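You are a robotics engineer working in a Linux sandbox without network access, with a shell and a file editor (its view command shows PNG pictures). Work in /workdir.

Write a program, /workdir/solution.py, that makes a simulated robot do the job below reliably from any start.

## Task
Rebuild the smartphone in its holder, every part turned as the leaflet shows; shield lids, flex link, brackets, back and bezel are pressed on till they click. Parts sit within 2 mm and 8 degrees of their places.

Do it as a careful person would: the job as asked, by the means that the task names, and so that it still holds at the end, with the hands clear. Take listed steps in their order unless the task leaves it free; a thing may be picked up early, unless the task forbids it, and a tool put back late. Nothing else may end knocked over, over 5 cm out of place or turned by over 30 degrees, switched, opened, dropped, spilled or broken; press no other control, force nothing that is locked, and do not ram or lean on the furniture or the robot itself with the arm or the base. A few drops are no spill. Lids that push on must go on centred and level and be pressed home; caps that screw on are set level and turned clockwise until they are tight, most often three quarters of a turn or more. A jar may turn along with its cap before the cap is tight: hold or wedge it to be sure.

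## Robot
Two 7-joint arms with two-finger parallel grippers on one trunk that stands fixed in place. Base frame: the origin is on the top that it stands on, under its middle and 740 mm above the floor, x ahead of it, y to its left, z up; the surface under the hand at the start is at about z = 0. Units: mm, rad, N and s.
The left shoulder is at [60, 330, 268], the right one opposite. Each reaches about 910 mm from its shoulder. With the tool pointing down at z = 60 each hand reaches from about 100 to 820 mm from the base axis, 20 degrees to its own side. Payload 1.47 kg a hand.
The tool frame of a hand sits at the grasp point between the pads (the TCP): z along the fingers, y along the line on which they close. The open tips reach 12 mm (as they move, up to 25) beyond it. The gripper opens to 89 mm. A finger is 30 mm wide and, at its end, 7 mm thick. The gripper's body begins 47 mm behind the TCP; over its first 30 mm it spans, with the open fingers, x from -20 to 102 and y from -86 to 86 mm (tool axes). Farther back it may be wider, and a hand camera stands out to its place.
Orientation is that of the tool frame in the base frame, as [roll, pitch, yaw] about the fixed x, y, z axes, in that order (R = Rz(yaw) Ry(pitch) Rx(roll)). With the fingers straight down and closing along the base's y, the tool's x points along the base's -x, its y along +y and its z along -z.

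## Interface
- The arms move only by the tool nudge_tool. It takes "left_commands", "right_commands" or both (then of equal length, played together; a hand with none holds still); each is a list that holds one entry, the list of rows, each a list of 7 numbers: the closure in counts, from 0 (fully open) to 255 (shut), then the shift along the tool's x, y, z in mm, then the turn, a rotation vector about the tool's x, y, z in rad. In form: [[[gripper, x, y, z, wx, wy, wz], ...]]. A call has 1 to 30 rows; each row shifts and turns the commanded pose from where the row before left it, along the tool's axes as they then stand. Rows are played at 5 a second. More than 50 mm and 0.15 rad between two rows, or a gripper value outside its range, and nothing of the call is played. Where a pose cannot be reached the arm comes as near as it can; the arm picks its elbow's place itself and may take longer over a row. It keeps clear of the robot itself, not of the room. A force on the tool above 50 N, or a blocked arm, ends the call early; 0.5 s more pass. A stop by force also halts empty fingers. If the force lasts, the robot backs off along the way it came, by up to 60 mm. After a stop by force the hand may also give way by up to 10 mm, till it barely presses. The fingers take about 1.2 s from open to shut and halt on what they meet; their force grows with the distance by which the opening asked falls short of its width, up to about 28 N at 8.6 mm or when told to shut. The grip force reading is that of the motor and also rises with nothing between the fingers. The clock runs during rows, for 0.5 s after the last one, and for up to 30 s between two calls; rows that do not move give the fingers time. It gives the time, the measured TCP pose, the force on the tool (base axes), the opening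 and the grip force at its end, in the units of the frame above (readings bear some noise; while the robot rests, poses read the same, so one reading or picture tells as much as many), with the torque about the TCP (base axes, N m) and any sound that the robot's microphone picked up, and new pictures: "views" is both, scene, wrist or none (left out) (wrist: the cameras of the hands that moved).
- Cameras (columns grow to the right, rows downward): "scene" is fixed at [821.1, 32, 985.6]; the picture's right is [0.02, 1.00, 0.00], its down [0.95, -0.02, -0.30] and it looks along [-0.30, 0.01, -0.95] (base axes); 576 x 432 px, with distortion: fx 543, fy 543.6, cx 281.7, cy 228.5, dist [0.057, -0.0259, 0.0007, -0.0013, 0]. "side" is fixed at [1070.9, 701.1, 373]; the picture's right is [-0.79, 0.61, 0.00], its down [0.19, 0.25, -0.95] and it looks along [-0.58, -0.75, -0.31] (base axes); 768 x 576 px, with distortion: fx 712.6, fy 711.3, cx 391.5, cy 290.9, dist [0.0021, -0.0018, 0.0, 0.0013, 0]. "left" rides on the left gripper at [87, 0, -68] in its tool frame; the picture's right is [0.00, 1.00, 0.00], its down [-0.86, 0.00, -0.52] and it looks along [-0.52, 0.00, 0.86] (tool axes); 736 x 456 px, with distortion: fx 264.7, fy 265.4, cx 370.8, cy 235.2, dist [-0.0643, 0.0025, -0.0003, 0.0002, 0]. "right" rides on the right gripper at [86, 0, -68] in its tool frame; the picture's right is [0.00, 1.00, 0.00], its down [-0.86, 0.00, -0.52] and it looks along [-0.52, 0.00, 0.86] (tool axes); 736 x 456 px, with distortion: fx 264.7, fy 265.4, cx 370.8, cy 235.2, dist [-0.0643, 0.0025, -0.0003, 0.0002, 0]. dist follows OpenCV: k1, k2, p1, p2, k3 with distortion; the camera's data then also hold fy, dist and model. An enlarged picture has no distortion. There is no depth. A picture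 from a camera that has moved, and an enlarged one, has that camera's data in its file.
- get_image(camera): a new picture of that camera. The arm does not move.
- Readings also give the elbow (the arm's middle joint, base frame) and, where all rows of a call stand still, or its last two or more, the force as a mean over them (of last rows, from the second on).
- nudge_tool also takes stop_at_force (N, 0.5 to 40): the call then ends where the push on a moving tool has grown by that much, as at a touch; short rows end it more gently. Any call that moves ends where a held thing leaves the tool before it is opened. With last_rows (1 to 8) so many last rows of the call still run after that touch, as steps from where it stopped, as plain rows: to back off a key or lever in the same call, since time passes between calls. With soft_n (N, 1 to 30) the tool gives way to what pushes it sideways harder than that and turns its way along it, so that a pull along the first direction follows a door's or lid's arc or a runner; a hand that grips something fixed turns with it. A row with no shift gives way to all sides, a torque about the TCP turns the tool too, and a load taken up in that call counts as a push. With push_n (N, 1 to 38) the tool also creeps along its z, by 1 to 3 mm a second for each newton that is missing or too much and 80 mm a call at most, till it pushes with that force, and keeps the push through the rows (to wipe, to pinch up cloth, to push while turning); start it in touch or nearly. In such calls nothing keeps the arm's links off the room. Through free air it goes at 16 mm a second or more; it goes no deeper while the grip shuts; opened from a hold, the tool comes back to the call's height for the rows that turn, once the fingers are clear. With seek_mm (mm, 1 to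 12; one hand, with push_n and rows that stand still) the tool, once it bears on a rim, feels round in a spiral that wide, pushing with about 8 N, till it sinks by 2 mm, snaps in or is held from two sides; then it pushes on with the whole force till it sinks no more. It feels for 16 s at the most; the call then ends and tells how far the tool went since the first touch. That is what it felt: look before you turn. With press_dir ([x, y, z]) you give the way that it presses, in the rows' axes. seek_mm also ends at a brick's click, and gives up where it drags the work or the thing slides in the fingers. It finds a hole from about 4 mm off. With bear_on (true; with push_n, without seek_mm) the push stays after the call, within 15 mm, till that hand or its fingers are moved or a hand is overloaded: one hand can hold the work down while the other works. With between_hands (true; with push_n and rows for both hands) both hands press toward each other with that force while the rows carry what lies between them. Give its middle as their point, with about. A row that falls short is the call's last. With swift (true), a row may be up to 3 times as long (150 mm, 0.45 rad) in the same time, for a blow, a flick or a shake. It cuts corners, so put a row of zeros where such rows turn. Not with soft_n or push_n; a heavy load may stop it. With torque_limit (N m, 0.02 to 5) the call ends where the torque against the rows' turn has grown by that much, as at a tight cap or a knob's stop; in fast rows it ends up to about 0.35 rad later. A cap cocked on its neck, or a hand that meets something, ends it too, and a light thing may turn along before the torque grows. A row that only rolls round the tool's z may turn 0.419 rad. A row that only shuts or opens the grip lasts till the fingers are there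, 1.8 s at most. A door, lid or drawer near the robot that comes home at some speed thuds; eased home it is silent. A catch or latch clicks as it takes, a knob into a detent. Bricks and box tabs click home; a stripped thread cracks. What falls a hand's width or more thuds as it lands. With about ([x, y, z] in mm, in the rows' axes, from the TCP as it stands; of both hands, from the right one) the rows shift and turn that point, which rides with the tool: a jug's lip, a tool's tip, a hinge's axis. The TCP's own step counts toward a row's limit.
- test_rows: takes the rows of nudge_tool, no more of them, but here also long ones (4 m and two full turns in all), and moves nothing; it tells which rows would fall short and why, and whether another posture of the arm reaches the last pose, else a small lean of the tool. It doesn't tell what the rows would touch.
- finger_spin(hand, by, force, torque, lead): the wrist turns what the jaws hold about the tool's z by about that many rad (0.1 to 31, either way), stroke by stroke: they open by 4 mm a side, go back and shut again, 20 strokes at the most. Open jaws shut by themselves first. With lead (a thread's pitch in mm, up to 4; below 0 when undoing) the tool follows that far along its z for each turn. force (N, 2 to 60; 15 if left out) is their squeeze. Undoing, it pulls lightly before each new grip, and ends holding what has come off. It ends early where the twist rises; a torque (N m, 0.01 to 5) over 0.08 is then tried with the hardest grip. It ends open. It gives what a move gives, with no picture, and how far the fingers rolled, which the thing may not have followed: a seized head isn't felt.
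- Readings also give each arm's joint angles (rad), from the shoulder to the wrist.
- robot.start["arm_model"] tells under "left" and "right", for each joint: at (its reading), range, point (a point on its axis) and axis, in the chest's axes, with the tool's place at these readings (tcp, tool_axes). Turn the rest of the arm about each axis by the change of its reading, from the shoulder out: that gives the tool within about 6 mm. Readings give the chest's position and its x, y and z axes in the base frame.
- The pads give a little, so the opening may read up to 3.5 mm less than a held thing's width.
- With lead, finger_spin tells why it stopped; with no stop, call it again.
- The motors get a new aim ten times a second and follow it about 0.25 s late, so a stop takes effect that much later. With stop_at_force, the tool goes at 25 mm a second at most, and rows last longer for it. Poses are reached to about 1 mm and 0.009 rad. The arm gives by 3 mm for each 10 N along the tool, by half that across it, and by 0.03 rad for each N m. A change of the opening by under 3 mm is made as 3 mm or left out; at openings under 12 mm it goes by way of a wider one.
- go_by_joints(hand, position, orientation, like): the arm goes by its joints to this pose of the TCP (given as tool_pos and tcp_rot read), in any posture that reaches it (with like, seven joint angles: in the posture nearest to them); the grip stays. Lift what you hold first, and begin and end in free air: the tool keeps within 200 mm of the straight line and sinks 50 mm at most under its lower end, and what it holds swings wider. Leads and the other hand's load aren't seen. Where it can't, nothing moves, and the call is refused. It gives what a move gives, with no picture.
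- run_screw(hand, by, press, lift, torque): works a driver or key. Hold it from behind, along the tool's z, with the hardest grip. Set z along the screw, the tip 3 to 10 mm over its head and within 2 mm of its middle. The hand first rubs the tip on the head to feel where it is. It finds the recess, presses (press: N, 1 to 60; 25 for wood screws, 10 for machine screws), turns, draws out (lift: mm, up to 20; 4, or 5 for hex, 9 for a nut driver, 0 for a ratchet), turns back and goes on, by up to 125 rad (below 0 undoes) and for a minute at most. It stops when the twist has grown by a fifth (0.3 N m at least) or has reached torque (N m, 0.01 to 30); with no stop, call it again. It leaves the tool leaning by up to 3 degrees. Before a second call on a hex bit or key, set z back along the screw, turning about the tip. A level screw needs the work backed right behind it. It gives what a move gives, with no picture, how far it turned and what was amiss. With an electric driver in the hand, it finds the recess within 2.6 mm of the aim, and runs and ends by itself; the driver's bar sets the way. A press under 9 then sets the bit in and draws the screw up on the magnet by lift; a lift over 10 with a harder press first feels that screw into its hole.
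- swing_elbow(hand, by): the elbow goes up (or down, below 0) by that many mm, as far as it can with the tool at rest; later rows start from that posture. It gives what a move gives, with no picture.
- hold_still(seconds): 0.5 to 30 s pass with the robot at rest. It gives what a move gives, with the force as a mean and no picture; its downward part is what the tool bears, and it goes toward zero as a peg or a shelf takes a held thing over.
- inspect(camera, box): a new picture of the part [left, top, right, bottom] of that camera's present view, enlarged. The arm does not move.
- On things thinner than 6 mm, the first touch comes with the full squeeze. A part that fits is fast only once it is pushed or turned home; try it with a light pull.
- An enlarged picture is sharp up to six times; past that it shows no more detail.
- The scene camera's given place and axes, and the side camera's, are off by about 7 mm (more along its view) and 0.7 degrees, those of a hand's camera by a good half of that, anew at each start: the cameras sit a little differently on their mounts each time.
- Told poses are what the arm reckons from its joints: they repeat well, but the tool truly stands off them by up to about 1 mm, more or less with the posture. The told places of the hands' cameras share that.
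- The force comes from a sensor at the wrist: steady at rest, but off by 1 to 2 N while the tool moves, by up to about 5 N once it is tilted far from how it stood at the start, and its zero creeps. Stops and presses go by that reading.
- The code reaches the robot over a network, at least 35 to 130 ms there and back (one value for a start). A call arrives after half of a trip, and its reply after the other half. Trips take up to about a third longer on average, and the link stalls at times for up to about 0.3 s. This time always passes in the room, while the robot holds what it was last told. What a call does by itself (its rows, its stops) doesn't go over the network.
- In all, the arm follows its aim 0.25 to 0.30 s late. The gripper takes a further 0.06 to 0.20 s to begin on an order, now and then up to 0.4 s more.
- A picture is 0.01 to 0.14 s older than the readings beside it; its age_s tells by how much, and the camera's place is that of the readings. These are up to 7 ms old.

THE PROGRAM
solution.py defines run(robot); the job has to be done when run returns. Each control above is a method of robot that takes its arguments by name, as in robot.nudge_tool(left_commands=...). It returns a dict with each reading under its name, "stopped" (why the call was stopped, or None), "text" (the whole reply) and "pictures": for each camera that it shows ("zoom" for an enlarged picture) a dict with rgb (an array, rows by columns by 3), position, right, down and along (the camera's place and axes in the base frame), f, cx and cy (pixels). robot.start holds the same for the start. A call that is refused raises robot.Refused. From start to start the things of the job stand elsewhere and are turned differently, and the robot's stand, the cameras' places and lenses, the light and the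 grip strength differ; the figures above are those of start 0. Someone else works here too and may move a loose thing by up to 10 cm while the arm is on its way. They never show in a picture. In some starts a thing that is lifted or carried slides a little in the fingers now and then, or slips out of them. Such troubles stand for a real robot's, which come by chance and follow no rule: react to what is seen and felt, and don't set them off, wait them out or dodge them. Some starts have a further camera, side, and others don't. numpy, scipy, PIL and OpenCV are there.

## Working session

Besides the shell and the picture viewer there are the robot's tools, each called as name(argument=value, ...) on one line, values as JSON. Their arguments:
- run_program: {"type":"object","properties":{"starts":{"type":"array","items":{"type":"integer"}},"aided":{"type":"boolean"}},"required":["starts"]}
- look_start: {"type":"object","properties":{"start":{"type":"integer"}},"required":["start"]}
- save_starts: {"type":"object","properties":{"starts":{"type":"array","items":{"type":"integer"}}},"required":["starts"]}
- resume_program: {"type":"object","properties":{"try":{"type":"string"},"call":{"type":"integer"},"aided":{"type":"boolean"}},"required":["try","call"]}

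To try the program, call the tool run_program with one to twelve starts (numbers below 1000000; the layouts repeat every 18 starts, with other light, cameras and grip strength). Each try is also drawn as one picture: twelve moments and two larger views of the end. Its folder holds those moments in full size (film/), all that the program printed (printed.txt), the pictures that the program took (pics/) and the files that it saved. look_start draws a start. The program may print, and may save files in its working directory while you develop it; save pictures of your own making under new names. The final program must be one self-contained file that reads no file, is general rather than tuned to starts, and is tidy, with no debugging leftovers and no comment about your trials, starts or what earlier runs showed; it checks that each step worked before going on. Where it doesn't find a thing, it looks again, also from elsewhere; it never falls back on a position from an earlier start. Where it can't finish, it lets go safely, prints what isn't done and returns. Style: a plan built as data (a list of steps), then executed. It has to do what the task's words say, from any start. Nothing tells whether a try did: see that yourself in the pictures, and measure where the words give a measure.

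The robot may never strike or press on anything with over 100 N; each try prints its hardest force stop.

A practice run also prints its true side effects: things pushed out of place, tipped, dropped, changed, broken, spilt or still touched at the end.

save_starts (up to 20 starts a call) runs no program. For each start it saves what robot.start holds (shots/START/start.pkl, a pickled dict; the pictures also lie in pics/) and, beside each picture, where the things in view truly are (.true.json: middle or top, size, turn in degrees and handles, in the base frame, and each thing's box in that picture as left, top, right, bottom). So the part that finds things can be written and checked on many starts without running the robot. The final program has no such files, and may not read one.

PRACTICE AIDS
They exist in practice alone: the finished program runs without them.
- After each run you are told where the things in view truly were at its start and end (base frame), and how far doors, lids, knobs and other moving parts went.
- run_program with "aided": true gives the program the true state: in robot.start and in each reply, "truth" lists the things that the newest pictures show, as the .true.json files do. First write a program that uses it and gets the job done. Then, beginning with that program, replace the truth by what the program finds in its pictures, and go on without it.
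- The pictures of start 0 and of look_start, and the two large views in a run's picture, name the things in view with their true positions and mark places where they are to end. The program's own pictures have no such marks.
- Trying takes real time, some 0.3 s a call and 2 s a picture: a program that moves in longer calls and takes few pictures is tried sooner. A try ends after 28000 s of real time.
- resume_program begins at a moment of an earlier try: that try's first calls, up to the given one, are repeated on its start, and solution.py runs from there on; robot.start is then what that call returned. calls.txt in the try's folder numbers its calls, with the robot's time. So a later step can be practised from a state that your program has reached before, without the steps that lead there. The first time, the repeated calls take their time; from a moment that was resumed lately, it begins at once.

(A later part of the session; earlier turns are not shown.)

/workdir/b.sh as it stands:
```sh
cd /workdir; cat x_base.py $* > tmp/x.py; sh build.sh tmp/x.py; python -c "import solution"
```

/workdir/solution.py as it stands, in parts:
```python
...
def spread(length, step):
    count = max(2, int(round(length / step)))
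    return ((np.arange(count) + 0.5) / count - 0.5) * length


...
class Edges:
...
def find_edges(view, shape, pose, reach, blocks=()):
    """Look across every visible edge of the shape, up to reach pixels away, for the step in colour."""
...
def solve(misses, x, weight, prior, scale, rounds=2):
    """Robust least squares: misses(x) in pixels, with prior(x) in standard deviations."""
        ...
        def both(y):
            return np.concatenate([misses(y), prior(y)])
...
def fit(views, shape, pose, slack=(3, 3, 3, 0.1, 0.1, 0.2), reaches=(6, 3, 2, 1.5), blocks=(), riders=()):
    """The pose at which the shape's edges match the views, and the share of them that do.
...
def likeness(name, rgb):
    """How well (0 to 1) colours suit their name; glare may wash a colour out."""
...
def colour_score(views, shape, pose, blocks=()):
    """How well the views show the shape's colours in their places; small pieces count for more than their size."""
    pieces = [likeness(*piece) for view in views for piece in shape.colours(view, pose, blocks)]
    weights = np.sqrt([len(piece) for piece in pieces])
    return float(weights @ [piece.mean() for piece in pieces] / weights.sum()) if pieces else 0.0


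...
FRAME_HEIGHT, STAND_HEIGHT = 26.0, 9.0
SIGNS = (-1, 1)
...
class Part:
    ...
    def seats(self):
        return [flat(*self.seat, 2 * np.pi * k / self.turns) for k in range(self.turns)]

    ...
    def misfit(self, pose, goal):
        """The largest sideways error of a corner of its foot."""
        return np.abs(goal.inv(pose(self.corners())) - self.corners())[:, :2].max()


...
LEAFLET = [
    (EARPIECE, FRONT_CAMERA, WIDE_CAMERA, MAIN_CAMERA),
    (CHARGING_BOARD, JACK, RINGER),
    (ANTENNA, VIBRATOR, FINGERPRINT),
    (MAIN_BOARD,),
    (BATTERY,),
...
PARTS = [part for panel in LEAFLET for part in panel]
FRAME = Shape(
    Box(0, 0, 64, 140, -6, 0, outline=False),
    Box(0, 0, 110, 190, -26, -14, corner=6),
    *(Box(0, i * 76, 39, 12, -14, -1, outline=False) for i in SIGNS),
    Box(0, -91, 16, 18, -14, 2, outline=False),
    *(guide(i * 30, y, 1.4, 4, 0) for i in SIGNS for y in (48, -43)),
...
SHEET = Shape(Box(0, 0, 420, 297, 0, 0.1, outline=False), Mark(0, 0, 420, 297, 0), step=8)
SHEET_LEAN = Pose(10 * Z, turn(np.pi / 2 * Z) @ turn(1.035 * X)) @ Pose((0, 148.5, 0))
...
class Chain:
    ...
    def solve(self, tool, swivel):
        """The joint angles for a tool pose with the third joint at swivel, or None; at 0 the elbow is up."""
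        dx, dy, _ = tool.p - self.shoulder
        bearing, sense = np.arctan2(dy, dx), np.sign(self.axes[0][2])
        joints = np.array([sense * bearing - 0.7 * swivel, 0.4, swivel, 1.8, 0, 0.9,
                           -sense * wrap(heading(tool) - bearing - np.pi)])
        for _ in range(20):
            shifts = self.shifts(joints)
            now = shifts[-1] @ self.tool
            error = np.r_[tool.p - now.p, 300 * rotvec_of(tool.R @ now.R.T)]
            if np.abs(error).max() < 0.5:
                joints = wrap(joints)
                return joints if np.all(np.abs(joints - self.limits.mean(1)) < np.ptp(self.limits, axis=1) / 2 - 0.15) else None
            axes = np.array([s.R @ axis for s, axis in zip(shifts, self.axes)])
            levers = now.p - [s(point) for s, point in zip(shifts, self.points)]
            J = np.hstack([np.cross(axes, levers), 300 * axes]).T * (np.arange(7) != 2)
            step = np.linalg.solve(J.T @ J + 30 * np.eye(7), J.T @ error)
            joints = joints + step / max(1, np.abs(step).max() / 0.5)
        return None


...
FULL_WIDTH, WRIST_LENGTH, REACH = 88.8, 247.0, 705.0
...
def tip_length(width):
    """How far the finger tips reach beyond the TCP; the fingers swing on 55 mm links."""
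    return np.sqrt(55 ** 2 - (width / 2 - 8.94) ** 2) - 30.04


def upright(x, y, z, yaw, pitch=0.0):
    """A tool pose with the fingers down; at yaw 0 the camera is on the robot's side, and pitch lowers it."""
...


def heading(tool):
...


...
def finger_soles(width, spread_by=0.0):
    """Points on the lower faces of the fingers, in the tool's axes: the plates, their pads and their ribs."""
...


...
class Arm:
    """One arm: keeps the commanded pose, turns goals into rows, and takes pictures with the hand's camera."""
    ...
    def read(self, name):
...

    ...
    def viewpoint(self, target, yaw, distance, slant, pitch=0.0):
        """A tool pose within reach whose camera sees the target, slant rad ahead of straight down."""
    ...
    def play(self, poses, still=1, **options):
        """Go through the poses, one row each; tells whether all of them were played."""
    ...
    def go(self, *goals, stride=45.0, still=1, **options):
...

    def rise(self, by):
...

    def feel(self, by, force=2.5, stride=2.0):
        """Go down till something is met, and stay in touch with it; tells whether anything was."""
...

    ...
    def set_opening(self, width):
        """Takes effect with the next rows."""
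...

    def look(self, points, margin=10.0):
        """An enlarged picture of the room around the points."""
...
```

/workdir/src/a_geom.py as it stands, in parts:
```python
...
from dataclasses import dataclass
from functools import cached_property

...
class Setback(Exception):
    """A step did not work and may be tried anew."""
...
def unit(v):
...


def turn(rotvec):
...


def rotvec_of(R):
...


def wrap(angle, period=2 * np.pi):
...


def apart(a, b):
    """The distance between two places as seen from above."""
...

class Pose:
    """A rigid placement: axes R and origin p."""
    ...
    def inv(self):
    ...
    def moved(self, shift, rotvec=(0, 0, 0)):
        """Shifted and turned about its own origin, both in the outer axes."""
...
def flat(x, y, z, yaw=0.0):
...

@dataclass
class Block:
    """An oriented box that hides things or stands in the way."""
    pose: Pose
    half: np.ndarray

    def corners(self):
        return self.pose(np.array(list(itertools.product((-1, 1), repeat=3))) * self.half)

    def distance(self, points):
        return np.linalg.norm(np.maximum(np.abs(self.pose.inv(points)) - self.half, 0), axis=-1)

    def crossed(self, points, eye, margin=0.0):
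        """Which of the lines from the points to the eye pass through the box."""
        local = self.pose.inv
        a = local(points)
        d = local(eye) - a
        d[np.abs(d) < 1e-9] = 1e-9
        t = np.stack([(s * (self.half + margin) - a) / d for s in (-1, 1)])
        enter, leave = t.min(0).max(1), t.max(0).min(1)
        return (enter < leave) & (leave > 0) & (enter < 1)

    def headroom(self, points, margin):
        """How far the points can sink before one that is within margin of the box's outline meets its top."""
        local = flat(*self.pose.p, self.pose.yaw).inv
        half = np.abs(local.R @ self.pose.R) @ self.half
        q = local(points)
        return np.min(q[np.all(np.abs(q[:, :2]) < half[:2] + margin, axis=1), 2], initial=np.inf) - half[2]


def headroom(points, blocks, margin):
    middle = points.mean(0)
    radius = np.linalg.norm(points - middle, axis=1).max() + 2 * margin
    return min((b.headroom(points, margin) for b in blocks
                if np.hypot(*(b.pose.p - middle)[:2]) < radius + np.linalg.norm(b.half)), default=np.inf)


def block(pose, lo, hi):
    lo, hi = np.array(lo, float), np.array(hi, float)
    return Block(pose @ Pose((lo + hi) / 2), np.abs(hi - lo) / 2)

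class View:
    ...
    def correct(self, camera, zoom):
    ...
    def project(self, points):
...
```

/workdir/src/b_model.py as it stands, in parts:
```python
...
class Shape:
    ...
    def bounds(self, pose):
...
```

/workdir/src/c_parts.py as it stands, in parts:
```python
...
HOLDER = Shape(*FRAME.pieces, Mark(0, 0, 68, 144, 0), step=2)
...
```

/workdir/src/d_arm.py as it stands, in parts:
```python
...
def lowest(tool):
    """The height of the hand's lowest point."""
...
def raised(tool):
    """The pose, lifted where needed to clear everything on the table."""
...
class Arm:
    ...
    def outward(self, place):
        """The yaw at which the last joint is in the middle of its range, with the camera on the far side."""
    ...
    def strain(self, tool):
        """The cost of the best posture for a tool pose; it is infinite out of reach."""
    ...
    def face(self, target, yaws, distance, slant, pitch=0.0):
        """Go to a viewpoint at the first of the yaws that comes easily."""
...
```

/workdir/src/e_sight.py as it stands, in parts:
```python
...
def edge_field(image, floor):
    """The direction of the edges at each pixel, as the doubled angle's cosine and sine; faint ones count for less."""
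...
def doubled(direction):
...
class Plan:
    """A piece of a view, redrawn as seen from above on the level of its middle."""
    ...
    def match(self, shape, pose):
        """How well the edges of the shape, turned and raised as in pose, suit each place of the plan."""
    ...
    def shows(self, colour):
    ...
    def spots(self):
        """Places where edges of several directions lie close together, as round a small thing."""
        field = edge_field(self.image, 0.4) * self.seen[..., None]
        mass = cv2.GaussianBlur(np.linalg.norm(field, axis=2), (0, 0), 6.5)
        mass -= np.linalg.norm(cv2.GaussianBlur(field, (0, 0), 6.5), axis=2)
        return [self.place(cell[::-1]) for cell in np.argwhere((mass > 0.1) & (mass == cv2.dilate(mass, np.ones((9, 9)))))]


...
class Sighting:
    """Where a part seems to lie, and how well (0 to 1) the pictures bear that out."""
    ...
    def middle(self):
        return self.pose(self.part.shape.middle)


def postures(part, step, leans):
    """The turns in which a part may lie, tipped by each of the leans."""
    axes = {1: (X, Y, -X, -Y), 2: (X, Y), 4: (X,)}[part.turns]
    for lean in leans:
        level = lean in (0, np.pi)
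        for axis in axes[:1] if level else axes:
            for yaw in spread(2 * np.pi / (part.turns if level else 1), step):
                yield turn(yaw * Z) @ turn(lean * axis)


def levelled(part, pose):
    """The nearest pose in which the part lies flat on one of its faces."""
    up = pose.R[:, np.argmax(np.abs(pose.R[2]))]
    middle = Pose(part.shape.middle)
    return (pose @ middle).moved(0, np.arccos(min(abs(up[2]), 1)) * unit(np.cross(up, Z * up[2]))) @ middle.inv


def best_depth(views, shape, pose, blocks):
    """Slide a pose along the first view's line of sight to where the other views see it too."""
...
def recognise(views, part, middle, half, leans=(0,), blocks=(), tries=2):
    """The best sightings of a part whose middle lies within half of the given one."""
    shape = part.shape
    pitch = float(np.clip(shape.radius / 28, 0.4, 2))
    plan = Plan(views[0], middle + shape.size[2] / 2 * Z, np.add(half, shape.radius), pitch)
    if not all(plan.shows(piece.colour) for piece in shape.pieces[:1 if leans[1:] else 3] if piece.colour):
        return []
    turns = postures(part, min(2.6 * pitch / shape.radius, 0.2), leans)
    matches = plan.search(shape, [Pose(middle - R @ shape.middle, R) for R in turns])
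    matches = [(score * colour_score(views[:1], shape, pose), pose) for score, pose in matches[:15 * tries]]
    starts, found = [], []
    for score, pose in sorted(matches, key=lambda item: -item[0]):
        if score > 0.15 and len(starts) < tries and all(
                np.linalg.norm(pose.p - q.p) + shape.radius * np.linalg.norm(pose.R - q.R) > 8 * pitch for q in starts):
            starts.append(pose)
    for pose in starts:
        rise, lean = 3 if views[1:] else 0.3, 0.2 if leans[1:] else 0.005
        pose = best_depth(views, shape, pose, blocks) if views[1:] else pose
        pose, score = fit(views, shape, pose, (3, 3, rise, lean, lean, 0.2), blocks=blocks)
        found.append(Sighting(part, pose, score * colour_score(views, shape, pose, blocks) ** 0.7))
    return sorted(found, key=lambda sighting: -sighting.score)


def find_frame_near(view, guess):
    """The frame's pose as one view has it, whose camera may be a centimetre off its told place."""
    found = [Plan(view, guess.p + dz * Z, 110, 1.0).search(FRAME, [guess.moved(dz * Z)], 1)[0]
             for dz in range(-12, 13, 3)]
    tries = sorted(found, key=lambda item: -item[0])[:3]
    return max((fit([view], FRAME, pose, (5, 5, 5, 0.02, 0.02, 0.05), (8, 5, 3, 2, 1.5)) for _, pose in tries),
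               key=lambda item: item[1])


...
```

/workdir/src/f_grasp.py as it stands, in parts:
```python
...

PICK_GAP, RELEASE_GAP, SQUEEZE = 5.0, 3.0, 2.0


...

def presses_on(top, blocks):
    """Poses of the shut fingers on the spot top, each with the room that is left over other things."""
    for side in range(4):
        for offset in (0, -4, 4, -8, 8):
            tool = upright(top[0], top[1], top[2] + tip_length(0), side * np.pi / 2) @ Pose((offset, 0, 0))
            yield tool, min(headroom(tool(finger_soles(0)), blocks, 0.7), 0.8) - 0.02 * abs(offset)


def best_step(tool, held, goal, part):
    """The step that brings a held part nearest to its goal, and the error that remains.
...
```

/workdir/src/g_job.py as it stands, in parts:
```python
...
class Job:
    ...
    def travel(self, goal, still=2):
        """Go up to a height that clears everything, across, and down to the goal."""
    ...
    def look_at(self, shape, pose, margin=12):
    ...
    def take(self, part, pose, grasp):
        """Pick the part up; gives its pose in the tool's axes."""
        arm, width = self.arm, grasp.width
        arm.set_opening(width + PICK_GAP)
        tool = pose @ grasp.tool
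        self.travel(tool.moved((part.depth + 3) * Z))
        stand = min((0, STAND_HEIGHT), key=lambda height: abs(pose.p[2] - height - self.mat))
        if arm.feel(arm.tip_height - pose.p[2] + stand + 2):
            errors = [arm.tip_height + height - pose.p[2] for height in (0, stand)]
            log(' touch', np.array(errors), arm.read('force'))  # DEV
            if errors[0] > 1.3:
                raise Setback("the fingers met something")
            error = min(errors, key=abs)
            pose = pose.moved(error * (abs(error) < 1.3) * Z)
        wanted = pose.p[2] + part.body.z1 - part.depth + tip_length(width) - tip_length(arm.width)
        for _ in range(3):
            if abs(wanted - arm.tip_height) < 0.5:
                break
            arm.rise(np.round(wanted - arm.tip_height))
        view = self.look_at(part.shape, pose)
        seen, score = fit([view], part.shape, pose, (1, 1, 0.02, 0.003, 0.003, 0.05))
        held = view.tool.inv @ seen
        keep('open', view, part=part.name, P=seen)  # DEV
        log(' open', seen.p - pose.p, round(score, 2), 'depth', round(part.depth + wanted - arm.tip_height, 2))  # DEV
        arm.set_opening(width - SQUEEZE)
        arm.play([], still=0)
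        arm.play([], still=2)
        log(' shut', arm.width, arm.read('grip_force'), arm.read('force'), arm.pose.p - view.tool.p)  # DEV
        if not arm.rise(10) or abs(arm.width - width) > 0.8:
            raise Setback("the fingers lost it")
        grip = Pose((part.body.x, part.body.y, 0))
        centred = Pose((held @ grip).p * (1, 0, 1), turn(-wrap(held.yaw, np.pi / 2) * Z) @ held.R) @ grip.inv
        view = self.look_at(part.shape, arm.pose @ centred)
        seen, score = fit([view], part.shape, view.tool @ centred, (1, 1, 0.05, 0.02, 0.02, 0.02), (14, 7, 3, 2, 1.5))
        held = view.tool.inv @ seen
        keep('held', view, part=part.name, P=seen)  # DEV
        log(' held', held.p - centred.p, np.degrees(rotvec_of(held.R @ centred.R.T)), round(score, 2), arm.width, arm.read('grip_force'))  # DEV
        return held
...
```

```bash
cd /workdir; python - <<'E'
s=open('src/e_sight.py').read()
head=s[:s.index('def find_frame_near')]
def sub(a,b):
    global head
    assert head.count(a)==1,a; head=head.replace(a,b)
sub('''        return [self.place(cell[::-1]) for cell in np.argwhere((mass > 0.1) & (mass == cv2.dilate(mass, np.ones((9, 9)))))]
''','''        peaks = (mass > 0.1) & (mass == cv2.dilate(mass, np.ones((9, 9))))
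        return [self.place(cell[::-1]) for cell in np.argwhere(peaks)]

    def bare(self, step):
        """Places on the bare mat, each with its distance from the nearest edge of anything."""
        mat = likeness("white", self.image.reshape(-1, 3) ** 2 - 10).reshape(self.seen.shape) > 0.4
        plain = mat & self.seen & (np.linalg.norm(edge_field(self.image, 0.4), axis=2) < 0.15)
        room = cv2.distanceTransform(np.pad(plain, 1).astype(np.uint8), cv2.DIST_L2, 5)[1:-1, 1:-1] * self.pitch
        cells = step * np.argwhere(room[::step, ::step] > 18)
        return [(self.place(cell[::-1]), room[tuple(cell)]) for cell in cells]

    def clutter(self, own):
        """A map (0 to 1) of the places near edges that do not belong to the block own."""
        eye, corners = self.view.pose.p, own.corners()
        shadow = eye + (corners - eye) * (self.middle[2] - eye[2]) / (corners[:, 2:] - eye[2])
        outline = cv2.convexHull(np.round((shadow - self.middle)[:, :2] / self.pitch + self.count).astype(np.int32))
        edges = np.linalg.norm(edge_field(self.image, 0.03), axis=2) * self.seen
        cv2.fillConvexPoly(edges, outline, 0)
        cv2.polylines(edges, [outline], True, 0, int(4 / self.pitch))
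        return cv2.dilate((edges > 0.5).astype(np.float32), np.ones((int(3 / self.pitch) + 1,) * 2))

    def sample(self, chart, points):
        cells = np.round((points - self.middle)[:, :2] / self.pitch + self.count).astype(int)
        return chart[tuple(np.clip(cells, 0, 2 * self.count).T[::-1])]
''')
sub('''        return self.pose(self.part.shape.middle)
''','''        return self.pose(self.part.shape.middle)

    def covers(self, place):
        return self.part.shape.bounds(self.pose).distance((*place[:2], self.middle[2])) < 2

    def rivals(self, other):
        return apart(self.middle, other.middle) < 7 or self.covers(other.middle) or other.covers(self.middle)


def sort_out(sightings):
    """The best sighting of each part, with no two of them in one place."""
    chosen = {}
    for sighting in sorted(sightings, key=lambda s: -s.score):
        if sighting.part not in chosen and not any(map(sighting.rivals, chosen.values())):
            chosen[sighting.part] = sighting
    return chosen
''')
sub('''def levelled(part, pose):
    """The nearest pose in which the part lies flat on one of its faces."""
    up = pose.R[:, np.argmax(np.abs(pose.R[2]))]
    middle = Pose(part.shape.middle)
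    return (pose @ middle).moved(0, np.arccos(min(abs(up[2]), 1)) * unit(np.cross(up, Z * up[2]))) @ middle.inv


''','')
sub('def postures(part, step, leans)','def attitudes(part, step, leans)')
sub('turns = postures(part,','turns = attitudes(part,')
sub('''    if not all(plan.shows(piece.colour) for piece in shape.pieces[:1 if leans[1:] else 3] if piece.colour):''',
    '''    if not all(plan.shows(piece.colour) for piece in shape.pieces[:1 if any(leans) else 3] if piece.colour):''')
sub('''        rise, lean = 3 if views[1:] else 0.3, 0.2 if leans[1:] else 0.005
''','''        lean = 0.2 if any(leans) else 0.005
''')
sub('(3, 3, rise, lean, lean, 0.2)','(3, 3, 3, lean, lean, 0.2)')
tail='''def search_near(view, shape, pose, within, pitch=0.4):
    """The pose, shifted sideways by up to within to where the view shows the shape best."""
    level = pose(shape.middle) + shape.size[2] / 2 * Z
    return Plan(view, level, shape.radius + within, pitch).search(shape, [pose], 1)[0]


def find_sheet(view):
    """The leaflet, which leans back between the robot and the mat."""
    shifts = np.array([(x, y, 0) for x in range(220, 400, 6) for y in range(-360, 361, 6)])
    found = []
    for yaw in np.arange(-0.3, 0.31, 0.025):
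        pose = flat(0, 0, 0, yaw) @ SHEET_LEAN
        a, b = (view.project(pose(SHEET.point + t * SHEET.along) + shifts[:, None]) for t in (0, 1))
        field = cv2.remap(view.field, a.astype(np.float32), None, cv2.INTER_LINEAR)
        scores = np.sum(field * doubled(b - a), 2).mean(1)
        found.append((scores.max(), pose.moved(shifts[scores.argmax()])))
    return fit([view], SHEET, max(found, key=lambda item: item[0])[1], (10, 10, 3, 0.01, 0.01, 0.05))


def find_frame_near(view, guess, riders=()):
    """The frame's pose as one view has it, whose camera may be a centimetre off its told place."""
    found = [Plan(view, guess.p + dz * Z, 130, 1.0).search(HOLDER, [guess.moved(dz * Z)], 1)[0]
             for dz in range(-12, 13, 3)]
    tries = sorted(found, key=lambda item: -item[0])[:3]
    return max((fit([view], FRAME, pose, (5, 5, 5, 0.02, 0.02, 0.05), (8, 5, 3, 2, 1.5), riders=riders)
                for _, pose in tries), key=lambda item: item[1])


def solve_camera(arm, frame, edges):
    """Set where the hand's camera truly sits from views of the frame's edges; gives the frame's pose."""
    def misses(x):
        for e in edges:
            e.view.correct(arm.camera @ Pose(x[6:9], turn(x[9:12])), 1 + x[12])
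        return np.concatenate([e.misses(frame.moved(x[:3] + own, x[3:6]))
                               for e, own in zip(edges, x[13:].reshape(-1, 3))])

    x = np.zeros(13 + 3 * len(edges))
    for scale in (5, 2, 0.5, 0.3):
        x = solve(misses, x, np.concatenate([e.weight * e.trust for e in edges]),
                  lambda y: np.r_[y[6:9] / 10, y[12] / 0.003, y[13:] / 0.1], scale)
    arm.camera, arm.zoom = arm.camera @ Pose(x[6:9], turn(x[9:12])), 1 + x[12]
    return frame.moved(x[:3], x[3:6])
'''
open('src/e_sight.py','w').write(head+tail)

s=open('src/f_grasp.py').read()
a=s.index('@dataclass'); b=s.index('def presses_on')
s=s[:a]+'''@dataclass
class Grasp:
    """How the hand holds a part: the tool's pose in the part's axes, and where the part is then taken."""
    tool: Pose
    width: float
    cost: float
    gap: float = PICK_GAP
    spare: float = 0.6      # how much higher the fingers may stay
    seat: Pose = None       # None: the part is only set aside
    lift: float = 0.0       # how far above its seat the fingers must let it go
    pitch: float = 0.0      # how far the hand tips as it sets it aside


def seat_grasps(part, blocks):
    """The grasps on a part that lies flat, rated by how far the fingers let it go in (frame axes)."""
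    body = part.body
    for side in part.sides:
        width = (body.h, body.w)[side % 2]
        for offset in np.arange(-10.5, 11, 1.5) if width + PICK_GAP < FULL_WIDTH else ():
            tool = upright(body.x, body.y, body.z1 - part.depth + tip_length(width), side * np.pi / 2)
            tool = tool @ Pose((offset, 0, 0))
            soles = tool(finger_soles(width, RELEASE_GAP))
            for seat in part.seats():
                lift = max(0.0, -headroom(seat(soles), blocks, 0.5))
                yield Grasp(tool, width, 0.003 * offset ** 2 + max(lift, part.rim - 1.4), seat=seat, lift=lift)


def rough_grasps(part, pose):
    """The grasps that bring a part, however it lies, to a bare place and a step nearer to lying flat.

    A part on its side or back is taken at the fingers' corner, so that the tipped hand can set it down.
    """
    body = part.body
    corners = block(pose, (body.x - body.w / 2, body.y - body.h / 2, body.z0),
                    (body.x + body.w / 2, body.y + body.h / 2, body.z1)).corners()
    middle, up = corners.mean(0), pose.R[:, 2]
    for side in part.sides:
        axis, width = pose.R @ turn(side * np.pi / 2 * Z) @ Y, (body.h, body.w)[side % 2]
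        if abs(axis[2]) > 0.5 or width + PICK_GAP > FULL_WIDTH:
            continue
        top = corners[:, 2].max() - abs(axis[2]) * width
        depth = max(part.depth, 0.6 * (top - corners[:, 2].min()))
        tool = upright(*middle[:2], top - depth + tip_length(width), np.arctan2(-axis[0], axis[1]))
        lean = np.arctan2(up @ tool.R[:, 0], up[2])
        gap = np.ptp(corners @ tool.R[:, 1]) - width + PICK_GAP
        cost = 3 * abs(axis[2]) + (up[2] < -0.5) * (width < max(body.w, body.h))
        if abs(lean) < 0.87:
            options = [(offset, 0.0) for offset in np.arange(-12, 12.1, 1.5)]
        else:
            options = [(offset, STEEPEST) for offset in (10, 11.5)] if not -2.6 < lean < 0 else []
        for offset, pitch in options:
            yield Grasp(pose.inv @ tool @ Pose((offset, 0, 0)), width, cost + 0.004 * offset ** 2, gap,
                        spare=depth - min(part.depth, 3.5) + 0.6, pitch=pitch)


'''+s[b:]
s=s.replace("PICK_GAP, RELEASE_GAP, SQUEEZE = 5.0, 3.0, 2.0","PICK_GAP, RELEASE_GAP, SQUEEZE = 5.0, 3.0, 2.0\nSTEEPEST = 1.25")
open('src/f_grasp.py','w').write(s)
E
rm src/g_job.py
cat > src/g_bench.py <<'E'


# ---------------------------------------------------------------- the bench: arms, leaflet and holder

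STATIONS = (110, -110, 330, -330, 550, -550)
OTHER_STATIONS = (10, 220, -220, 440, -440)
NEAR, FAR, STRIP = 270, 730, 110


class Bench:
    """Knows where the holder stands and what is in it. One arm works at a time, and the other is parked."""

    def __init__(self, robot):
        self.arms = [Arm(robot, side) for side in ("left", "right")]
        self.arm, self.parked = self.arms[0], set()
        self.frames, self.seated = {}, []

    @property
    def frame(self):
        """The frame's pose, as the working arm has it."""
        return self.frames[self.arm]

    @property
    def mat(self):
        return self.frame.p[2] - FRAME_HEIGHT

    @property
    def riders(self):
        return [(part.shape, Pose(part.seat)) for part in self.seated]

    def built(self, frame=Pose()):
        return FRAME.blocks(frame) + [b for shape, seat in self.riders for b in shape.blocks(frame @ seat)]

    def on_holder(self, place, margin=0):
        return np.all(np.abs(self.frame.inv(place)[:2]) < FRAME.size[:2] / 2 + margin)

    def use(self, arm):
        for other in self.arms:
            if other is not arm:
                self.park(other)
        self.parked.discard(arm)
        self.arm = arm
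        return arm

    def arm_for(self, y):
        """The working arm if that line of the table suits it, else the other."""
        if y * self.arm.sign > -60:
            return self.use(self.arm)
        return self.use(next(arm for arm in self.arms if arm is not self.arm))

    def park(self, arm):
        if arm not in self.parked:
            arm.travel(upright(360, 480 * arm.sign, 360, np.pi + 0.4 * arm.sign))
            self.parked.add(arm)

    def overview(self, y, reach):
        """A picture of the strip of table across y, from high above."""
        arm = self.arm
        arm.set_opening(FULL_WIDTH)
        arm.face(np.array([(NEAR + FAR) / 2, y, 0]), np.pi + arm.sign * np.pi / 2 * np.array(SIGNS), 300, 0, -0.33)
        return arm.look([(x, y + s * reach, 0) for x in (NEAR, FAR) for s in SIGNS], 0)

    def find_leaflet(self):
        """Learn where the leaflet stands, which the arms have to keep clear of."""
        arm = self.arm
        for x, y, z in ((330, 130, 450), (380, 220, 480), (380, 150, 400)):
            arm.travel(upright(x, y, z, np.pi, 0.25))
            view = arm.look([(250, side, height) for side in (-400, 600) for height in (0, 300)])
            sheet, score = find_sheet(view)
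            log('leaflet', fmt(sheet), round(score, 2)); keep('leaf', view, P=sheet)  # DEV
            if score > 0.5:
                for each in self.arms:
                    each.leaflet = block(sheet, (-210, -155, -8), (210, 148.5, 0))
                return
        raise Setback("the leaflet was not found")

    def find_holder(self):
        arm = self.use(self.arm)
        for y in arm.sign * np.array([80, -120, 280, 0]):
            plan = Plan(self.overview(y, 200), ((NEAR + FAR) / 2, y, FRAME_HEIGHT + 4), (280, 240), 1.6)
            guess = plan.search(HOLDER, [flat(*plan.middle, yaw) for yaw in spread(2 * np.pi, 0.04)], 1)[0][1]
            arm.face(guess.p, arm.outward(guess.p) + np.array([0, -1, 1]), 230, 0.1)
            view = arm.look_at(FRAME, guess, 25)
            frame, score = max((find_frame_near(view, guess.moved(0, yaw * Z), self.riders) for yaw in (0, np.pi)),
                               key=lambda item: item[1])
            log('holder', fmt(guess), fmt(frame), round(score, 2)); keep('holder', view, F=frame)  # DEV
            if score > 0.65:
                self.frames = self.frames or dict.fromkeys(self.arms, flat(*guess.p, frame.yaw))
                return self.note_frame(frame)
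        raise Setback("the holder was not found")

    def note_frame(self, seen):
        """The holder is loose: follow its slide over the mat."""
        slide = flat(*seen.p[:2], 0, seen.yaw) @ flat(*self.frame.p[:2], 0, self.frame.yaw).inv
        self.frames = {arm: slide @ frame for arm, frame in self.frames.items()}

    def sight_frame(self, view, blocks=()):
        """The frame's exact pose in a close view, or None where the holder has gone."""
        def fitted(start):
            return fit([view], FRAME, start, (1, 1, 0.06, 0.001, 0.001, 0.003), (9, 5, 2.5, 1.5), blocks, self.riders)

        frame, score = fitted(self.frame)
        if score < 0.7:
            starts = (self.frame @ flat(x, y, 0) for x in (-1.5, 0, 1.5) for y in (-1.5, 0, 1.5))
            frame, score = max(map(fitted, starts), key=lambda item: item[1])
        if apart(frame.p, self.frame.p) > 0.8:
            frame, score = fitted(Pose((*frame.p[:2], self.frame.p[2]), frame.R))
        log('   frame', frame.p - self.frame.p, round(np.degrees(wrap(frame.yaw - self.frame.yaw)), 2), round(score, 2))  # DEV
        if score < 0.5:
            keep('noframe', view, F=frame)  # DEV
            return None
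        self.note_frame(frame)
        return frame

    def calibrate(self, side):
        """Learn where a hand's camera sits by looking at the frame from all round, and where its tips end."""
        arm = self.use(next(arm for arm in self.arms if arm.side == side))
        stations = [(-2.4, 0.3, 0.55, 170), (-1.9, 0, 0.7, 135), (-1.3, -0.35, -0.1, 150), (-0.6, 0, 0.25, 230),
                    (0.1, 0, 0.7, 130), (0.7, 0.3, 0.55, 190), (1.3, -0.35, -0.1, 150), (2.2, 0, 0.7, 135)]
        arm.set_opening(FULL_WIDTH)
        edges = []
        for wrist, pitch, slant, distance in stations:
            tools = (arm.viewpoint(self.frame.p, arm.outward(self.frame.p) + wrist, distance, s, pitch)
                     for s in (slant, slant - 0.3, slant + 0.3))
            tool = next((tool for tool in tools if arm.strain(tool) < 2.5), None)
            if tool:
                arm.travel(tool)
                view = arm.look_at(FRAME, self.frame)
                seen, score = find_frame_near(view, self.frame)
                log('  cal view', seen.p - self.frame.p, round(score, 2))  # DEV
                if score > 0.7 and apart(seen.p, self.frame.p) < 18:
                    edges.append(find_edges(view, FRAME, seen, 1.5))
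        if len(edges) < 5:
            self.find_holder()
            raise Setback(f"the {side} camera saw too little of the frame")
        self.frames[arm] = solve_camera(arm, self.frame, edges)
        log('cal', fmt(self.frame), arm.camera.p, arm.zoom, len(edges))  # DEV

    def gauge_tips(self):
        """Touch the frame, to learn where the finger tips are in the camera's pictures."""
        arm = self.arm
        arm.set_opening(0)
        arm.travel(min((self.frame @ upright(14, -14, tip_length(0) + 4, k * np.pi / 2) for k in (1, 3)), key=arm.strain))
        touched = arm.feel(7, stride=1)
        frame = self.sight_frame(arm.look_at(FRAME, self.frame))
        tips = arm.pose((0, 0, tip_length(0)))
        arm.set_opening(10)
        arm.rise(20)
        if not (touched and frame):
            self.find_holder()
            raise Setback("the finger tips missed the frame")
        arm.tip_error = frame.inv(tips)[2]
        log('tip error', arm.tip_error)  # DEV
E
cat > src/h_stock.py <<'E'


# ---------------------------------------------------------------- the loose parts

LIKELY, SURE = 0.3, 0.5


def odd_leans(part):
    return (0.2,) if part.large else (0.3, 0.65, np.pi / 2, np.pi)


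class Stock:
    """Finds the loose parts: a survey from high above gives leads, and a close look settles each of them."""

    def __init__(self, bench):
        self.bench = bench
        self.leads, self.spots, self.bare = [], [], []

    @property
    def wanted(self):
        return [part for part in PARTS if part not in self.bench.seated]

    def blocks(self, without):
        return [b for part, lead in sort_out(self.leads).items() if part is not without and lead.score > SURE
                for b in part.shape.blocks(lead.pose)]

    def expect(self, part, pose):
        """The part has been taken from where it lay and should now be about there."""
        self.leads = [lead for lead in self.leads if lead.part is not part] + [Sighting(part, pose, 0.9)]

    def clear(self, sighting):
        """Forget what was seen where the sighting is."""
        self.leads = [lead for lead in self.leads if lead.part is not sighting.part and not lead.rivals(sighting)]
        self.spots = [(place, view) for place, view in self.spots if not sighting.covers(place)]

    def survey(self, y):
        """Note the large parts, the small things and the bare places in the strip of table across y."""
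        bench = self.bench
        arm = bench.use(bench.arms[int(y < 0)])
        view = bench.overview(y, STRIP + 30)
        middle, half = np.array([(NEAR + FAR) / 2, y, bench.mat]), np.array([(FAR - NEAR) / 2, STRIP + 5])
        self.leads = [lead for lead in self.leads if abs(lead.middle[1] - y) > STRIP - 10]
        self.spots, self.bare = ([item for item in items if abs(item[0][1] - y) > STRIP] for items in (self.spots, self.bare))
        for part in self.wanted:
            if part.large:
                self.leads += recognise([view], part, middle + (STAND_HEIGHT + part.shape.middle[2]) * Z, half - (20, 0))
        plan = Plan(view, middle + 4 * Z, half + 25, 1.0)
        self.bare += [(place, room) for place, room in plan.bare(12) if abs(place[1] - y) <= STRIP]
        large = [lead for lead in sort_out(self.leads).values() if lead.part.large and lead.score > 0.65]
        places = [place for place in plan.spots() if np.all(np.abs(place - middle)[:2] < half)
                  and not bench.on_holder(place) and not any(lead.covers(place) for lead in large)
                  and (arm.leaflet.pose.inv(place)[2] > 0 or arm.leaflet.distance(place) > 100)]
        places.sort(key=lambda place: place[1])
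        keep('over', view, y=y, spots=np.array(places), bare=self.bare)  # DEV
        while places:
            group = places[:1]
            for place in sorted(places[1:], key=lambda other: apart(other, group[0])):
                if np.all(np.ptp([*group, place], axis=0)[:2] < (135, 70)):
                    group.append(place)
            places = [place for place in places if not any(place is member for member in group)]
            zoom = arm.look(group, 22)
            keep('zoom', zoom, y=y, spots=np.array(group))  # DEV
            self.spots += [(place, zoom) for place in group]
            self.leads += [lead for place in group for part in self.wanted if not part.large
                           for lead in self.guess(part, place, zoom, (0,))]
        self.leads = [lead for lead in self.leads if lead.score > LIKELY]
        log('survey', y, len(self.spots), [(l.part.name[:9], l.middle[:2].round(), round(l.score, 2)) for l in sort_out(self.leads).values() if abs(l.middle[1] - y) < 115])  # DEV

    def guess(self, part, place, view, leans):
        """Leads for a part at a spot, on the mat or, if it is of the kind that comes on one, on a stand."""
        height = self.bench.mat + STAND_HEIGHT * (part.clicks or part.turns == 1) + part.shape.middle[2]
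        return recognise([view], part, np.array([*place[:2], height]), max(12, part.shape.radius), leans)

    def survey_holder(self, part):
        """Look for a part that has come to lie on the holder."""
        bench, frame = self.bench, self.bench.frame
        arm = bench.use(bench.arm)
        arm.set_opening(FULL_WIDTH)
        arm.face(frame.p, arm.outward(frame.p) + np.array([0, -1, 1]), 200, 0)
        view = arm.look_at(FRAME, frame, 20)
        keep('onholder', view)  # DEV
        for height in (-11, 4):
            for leans in ((0,), odd_leans(part)):
                self.leads += recognise([view], part, frame.p + height * Z, 110, leans, tries=4)

    def seek(self, part):
        """The part's sighting from near by and the views behind it; looks ever farther afield."""
        last = max((lead for lead in self.leads if lead.part is part), key=lambda lead: lead.score, default=None)
        y = last.middle[1] if last else self.bench.frame.p[1]
        first, second = (sorted(stations, key=lambda station: abs(station - y)) for stations in (STATIONS, OTHER_STATIONS))
        searches = [*(partial(self.survey, station) for station in first[:2]), partial(self.survey_holder, part),
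                    *(partial(self.survey, station) for station in first[2:] + second)]
        if last and self.bench.on_holder(last.middle, 10):
            searches.insert(0, searches[2])
        tried = []
        for search in (None, *searches):
            if search:
                search()
            found = self.follow(part, SURE) or self.follow_odd(part, tried)
            if found:
                return found
        raise Setback("it was not found")

    def follow_odd(self, part, tried):
        """Try the spots that nothing else explains for the part lying askew."""
        known = [lead for lead in sort_out(self.leads).values() if lead.score > 0.65]
        for place, view in self.spots:
            if not any(place is other for other in tried) and not any(lead.covers(place) for lead in known):
                tried.append(place)
                self.leads += self.guess(part, place, view, odd_leans(part))
        return self.follow(part, LIKELY)

    def follow(self, part, least):
        """Look closely at the part's best leads."""
        def promise(lead):
            rival = max((other.score for other in self.leads if other.part is not part and other.rivals(lead)), default=0)
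            return lead.score - max(0, rival - lead.score)

        for _ in range(3):
            lead = max((lead for lead in self.leads if lead.part is part), key=promise, default=None)
            if not lead or promise(lead) < least:
                return None
            found = self.close_up(lead)
            if found:
                return found

    def close_up(self, lead):
        """Settle what lies at a lead; gives the sighting and the views if it is the lead's part."""
        bench, part, place = self.bench, lead.part, lead.middle
        arm = bench.arm_for(place[1])
        arm.set_opening(min(FULL_WIDTH, 30 + part.shape.radius))
        rivals = {part} | {other.part for other in self.leads if other.rivals(lead) and other.score > 0.4}
        seated = [Sighting(each, bench.frame @ Pose(each.seat), 1) for each in bench.seated]
        blocks = bench.built(bench.frame) if bench.on_holder(place, 30) else []
        yaws = arm.outward(place) + np.array([0, 0.8, -0.8, 1.6, -1.6, 2.4, -2.4])
        views, found = [], []
        for spin, slant, leans in ((0, 0, None), (0, 0.55, (0,)), (1.2, 0.55, (0, *odd_leans(part)))):
            arm.face(place, yaws, 140 + 40 * slant + part.shape.radius, slant)
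            views.append(arm.look([place], part.shape.radius + 25))
            keep('close', views[-1], part=part.name, P=lead.pose)  # DEV
            if leans:
                found = [sighting for each in rivals for lean in leans
                         for sighting in recognise(views, each, place, 14, (lean,), blocks)
                         if not any(np.linalg.norm(sighting.middle - s.middle) < 3 for s in seated)]
                found = sort_out(Sighting(s.part, s.pose, s.score - 0.08 * (s.pose.tilt > 0.03)) for s in found)
                log('  close', part.name, place, [(s.part.name[:9], s.middle, round(np.degrees(s.pose.tilt)), round(s.score, 2)) for s in found.values()])  # DEV
                if part in found and found[part].score > 0.72:
                    break
            now = arm.outward(place) + wrap(heading(arm.aim) - arm.outward(place))
            yaws = now + (np.array([1.2, -1.2, 0.7, -0.7]) if leans else np.array([0, 0.8, -0.8, 1.6, -1.6]))
        self.leads = [other for other in self.leads if other.part is not part or not other.rivals(lead)]
        for sighting in found.values():
            if sighting.score > SURE:
                self.clear(sighting)
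                self.leads.append(Sighting(sighting.part, sighting.pose, sighting.score + 0.3))
        return (found[part], views) if part in found and found[part].score > SURE else None

    def bare_places(self, part, near):
        """Places where the part can be set down, the best first."""
        others = self.blocks(part) + FRAME.blocks(self.bench.frame)
        need = part.shape.radius + 28
        rated = [(max(0, need - min(room, *(b.distance(place) for b in others))) / 4 + apart(place, near) / 150, place)
                 for place, room in self.bare]
        return sorted(rated, key=lambda item: item[0])
E
cat > src/i_job.py <<'E'


# ---------------------------------------------------------------- fitting a part

ATTEMPTS = 14
PRESSES = (4, 10, 16, 22, 30, 38)


class Fitter:
    """Brings one part from wherever it lies into its seat."""

    def __init__(self, bench, stock, part):
        self.bench, self.stock, self.part = bench, stock, part
        self.failed, self.moves, self.doubts = [], 0, 0

    @property
    def arm(self):
        return self.bench.arm

    def run(self):
        part, trouble = self.part, None
        for arm in self.bench.arms:
            arm.heard = False
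        for _ in range(ATTEMPTS):
            log('==', part.name, self.arm.reply.get('t'))  # DEV
            sighting, views = self.stock.seek(part)
            try:
                if self.in_seat(sighting.pose) and self.doubts < 2:
                    self.doubts += 1
                else:
                    grasp = self.choose(sighting, views[0])
                    held = self.take(sighting, grasp)
                    if not grasp.seat:
                        self.set_aside(held, grasp.pitch)
                        continue
                    self.put_in(held, grasp)
                self.press_home()
                self.stock.leads = [lead for lead in self.stock.leads if lead.part is not part]
                self.bench.seated.append(part)
                return
            except Setback as setback:
                trouble = setback
                log('SETBACK', setback)  # DEV
                self.let_go()
        raise Setback(trouble or "it would not lie flat")

    def in_seat(self, pose):
        part = self.part
        errors = ((self.bench.frame @ seat).inv(pose(part.corners())) - part.corners() for seat in part.seats())
        return any(np.all(np.abs(error) < (1.2, 1.2, 2.2 if part.clicks else 1.2)) for error in errors)

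    def let_go(self):
        """After a setback: set down what the hand still holds, and get clear."""
        arm = self.arm
        if arm.holding:
            self.set_aside(arm.pose.inv @ flat(*arm.pose.p[:2], arm.tip_height - 3, arm.pose.yaw), 0)
        else:
            arm.grip(min(FULL_WIDTH, arm.width + 4))
            arm.go(raised(arm.aim))

    def choose(self, sighting, view):
        """Pick the arm and the grasp: straight to the seat if the part lies well, else to a bare place first."""
        bench, part, pose = self.bench, self.part, sighting.pose
        around = bench.built(bench.frame) + self.stock.blocks(part)
        plan = Plan(view, sighting.middle, part.shape.radius + 30, 0.5)
        clutter = plan.clutter(part.shape.bounds(pose))
        on_holder = bench.on_holder(sighting.middle)

        def rated(grasps):
            for grasp in grasps:
                tool = pose @ grasp.tool
                soles = tool(finger_soles(grasp.width, grasp.gap))
                cost = grasp.cost + max(0, -headroom(soles, around, 1.2) - grasp.spare)
                cost += 10 * (not on_holder) * plan.sample(clutter, soles).mean()
                cost += max(0, 4 - self.arm.leaflet.distance(soles).min())
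                cost += sum(2.5 * np.exp(-(apart(tool.p, q.p) / 7) ** 2) for q in self.failed
                            if abs(q.R[:, 1] @ tool.R[:, 1]) > 0.9)
                yield cost, grasp

        def best(grasps):
            winner = np.inf, None, None
            for cost, grasp in sorted(rated(grasps), key=lambda item: item[0]):
                for arm in bench.arms if cost < winner[0] else ():
                    total = cost + 0.2 * (arm is not bench.arm) + arm.strain(pose @ grasp.tool)
                    if grasp.seat and total < winner[0]:
                        total += arm.strain(bench.frames[arm] @ grasp.seat @ grasp.tool)
                    winner = min(winner, (total, arm, grasp), key=lambda option: option[0])
            return winner

        cost, arm, grasp = best(rough_grasps(part, pose))
        if pose.tilt < 0.07 and not on_holder:
            grasps = [*seat_grasps(part, bench.built())]
            detour = min(g.cost for g in grasps) + 1.2 + 2 * self.moves
            cost, arm, grasp = min((cost + detour, arm, grasp), best(grasps), key=lambda option: option[0])
        if not grasp:
            raise Setback("it lies out of reach")
        log(' choose', arm.side, 'cost', round(cost, 2), round(grasp.cost, 2), 'w', grasp.width, 'tool', fmt(grasp.tool), 'seat', bool(grasp.seat), 'lift', round(grasp.lift, 2), 'pitch', grasp.pitch)  # DEV
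        keep('clutter', view, part=part.name, P=pose, G=pose @ grasp.tool, w=grasp.width, chart=np.packbits(clutter > 0), n=clutter.shape)  # DEV
        bench.use(arm)
        return grasp

    def refit(self, pose, within, margin=12):
        """Look at the part, which should be at the pose's height and within that far of it."""
        shape, view = self.part.shape, self.arm.look_at(self.part.shape, pose, margin)
        blocks = self.bench.built(self.bench.frame) if self.bench.on_holder(pose.p) else []
        starts = pose, search_near(view, shape, pose, within, max(0.4, shape.radius / 60))[1]
        seen, score = max((fit([view], shape, start, (1, 1, 0.02, 0.003, 0.003, 0.05), blocks=blocks) for start in starts),
                          key=lambda item: item[1])
        keep('refit', view, part=self.part.name, P=seen)  # DEV
        log('  refit', seen.p - pose.p, round(score, 2))  # DEV
        if score * colour_score([view], shape, seen, blocks) ** 0.7 < 0.35:
            raise Setback("it is no longer there")
        return seen

    def reach_round(self, pose, grasp):
        """Bring the open fingers down beside the part, gauging their height by touch; gives the part's pose."""
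        arm, bench, shape = self.arm, self.bench, self.part.shape
        arm.set_opening(grasp.width + grasp.gap)
        tool = pose @ grasp.tool
        arm.travel(tool.moved(max(20, shape.bounds(pose).corners()[:, 2].max() - lowest(tool) + 15) * Z), tool)
        pose = self.refit(pose, 5)
        tool = pose @ grasp.tool
        bottom, top = np.sort(shape.bounds(pose).corners()[:, 2])[[0, -1]]
        arm.go(tool.moved((top + 8 - lowest(tool)) * Z))
        stand = STAND_HEIGHT * (abs(bottom - STAND_HEIGHT - bench.mat) < 2 and not bench.on_holder(pose.p))
        touched = arm.feel(arm.tip_height - bottom + stand + 2)
        error = min((arm.tip_height + height - bottom for height in (0, stand)), key=abs)
        if touched and grasp.seat and abs(error) < 1.3:
            pose = pose.moved(error * Z)
        wanted = (pose @ grasp.tool).p[2] - tip_length(arm.width)
        log('  touch', touched, round(error, 2), 'above wanted', round(arm.tip_height - wanted, 2), arm.read('force'))  # DEV
        if arm.tip_height > wanted + grasp.spare:
            self.failed.append(tool)
            raise Setback("the fingers met something")
        for step in range(3):
            if abs(wanted - arm.tip_height) < 0.5 or (not step and arm.tip_height > wanted):
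                break
            arm.rise(np.round(wanted - arm.tip_height))
        log('  depth error', round(wanted - arm.tip_height, 2))  # DEV
        return pose

    def take(self, sighting, grasp):
        """Pick the part up; gives its pose in the tool's axes."""
        arm, part = self.arm, self.part
        pose = self.reach_round(sighting.pose, grasp)
        if grasp.seat:
            pose = self.refit(pose, 1.5)
        tool = arm.pose
        arm.grip(grasp.width - SQUEEZE)
        log('  shut', arm.width, arm.read('grip_force'), arm.read('force'), arm.pose.p - tool.p)  # DEV
        if not (arm.holding and arm.rise(10) and arm.holding):
            self.failed.append(tool)
            raise Setback("the fingers lost it")
        self.stock.clear(sighting)
        self.stock.expect(part, pose)
        self.failed, self.doubts = [], 0
        held = tool.inv @ pose
        if not grasp.seat:
            return held
        if abs(arm.width - grasp.width) > 0.7:
            raise Setback("it sits askew in the fingers")
        grip = Pose((part.body.x, part.body.y, 0))
        held = Pose((held @ grip).p * (1, 0, 1), turn(-wrap(held.yaw, np.pi / 2) * Z) @ held.R) @ grip.inv
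        return self.sight_held(arm.look_at(part.shape, arm.pose @ held), held, 1.0)

    def sight_held(self, view, held, leeway):
        """The held part's pose as the view has it; it must not have slid by more than leeway."""
        part = self.part
        seen, score = fit([view], part.shape, view.tool @ held, (1, 1, 0.05, 0.02, 0.02, 0.02), (14, 7, 3, 2, 1.5))
        keep('held', view, part=part.name, P=seen)  # DEV
        log('  held', (view.tool.inv @ seen).p - held.p, np.degrees(rotvec_of((view.tool.inv @ seen).R @ held.R.T)), round(score, 2), self.arm.width)  # DEV
        if score < 0.3 or np.linalg.norm((view.tool.inv @ seen).p - held.p) > leeway:
            raise Setback("it slid in the fingers")
        return view.tool.inv @ seen

    def carry(self, goal, low, held):
        """Travel with the part; if it falls on the way, it is expected under the hand."""
        arm = self.arm
        try:
            arm.travel(goal, low)
        finally:
            if not arm.holding:
                pose = arm.pose @ held
                ground = self.bench.frame.p[2] if self.bench.on_holder(pose.p, -20) else self.bench.mat
                self.stock.expect(self.part, flat(*pose.p[:2], ground, pose.yaw))
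        if not arm.holding:
            raise Setback("it slipped out of the fingers")

    def set_aside(self, held, pitch):
        """Set the held part down on a bare place of the mat, with the hand tipped by pitch."""
        arm, bench, shape = self.arm, self.bench, self.part.shape
        things = bench.built(bench.frame) + self.stock.blocks(self.part)
        things += [Block(Pose(place), np.full(3, 8)) for place, _ in self.stock.spots]
        best = np.inf, None
        for cost, place in self.stock.bare_places(self.part, arm.pose.p):
            for wrist in (0, 0.5, -0.5, 1, -1, 1.5, -1.5) if cost < best[0] else ():
                tool = upright(0, 0, 0, arm.outward(place) + wrist, -pitch)
                bottom = min(lowest(tool), shape.bounds(tool @ held).corners()[:, 2].min())
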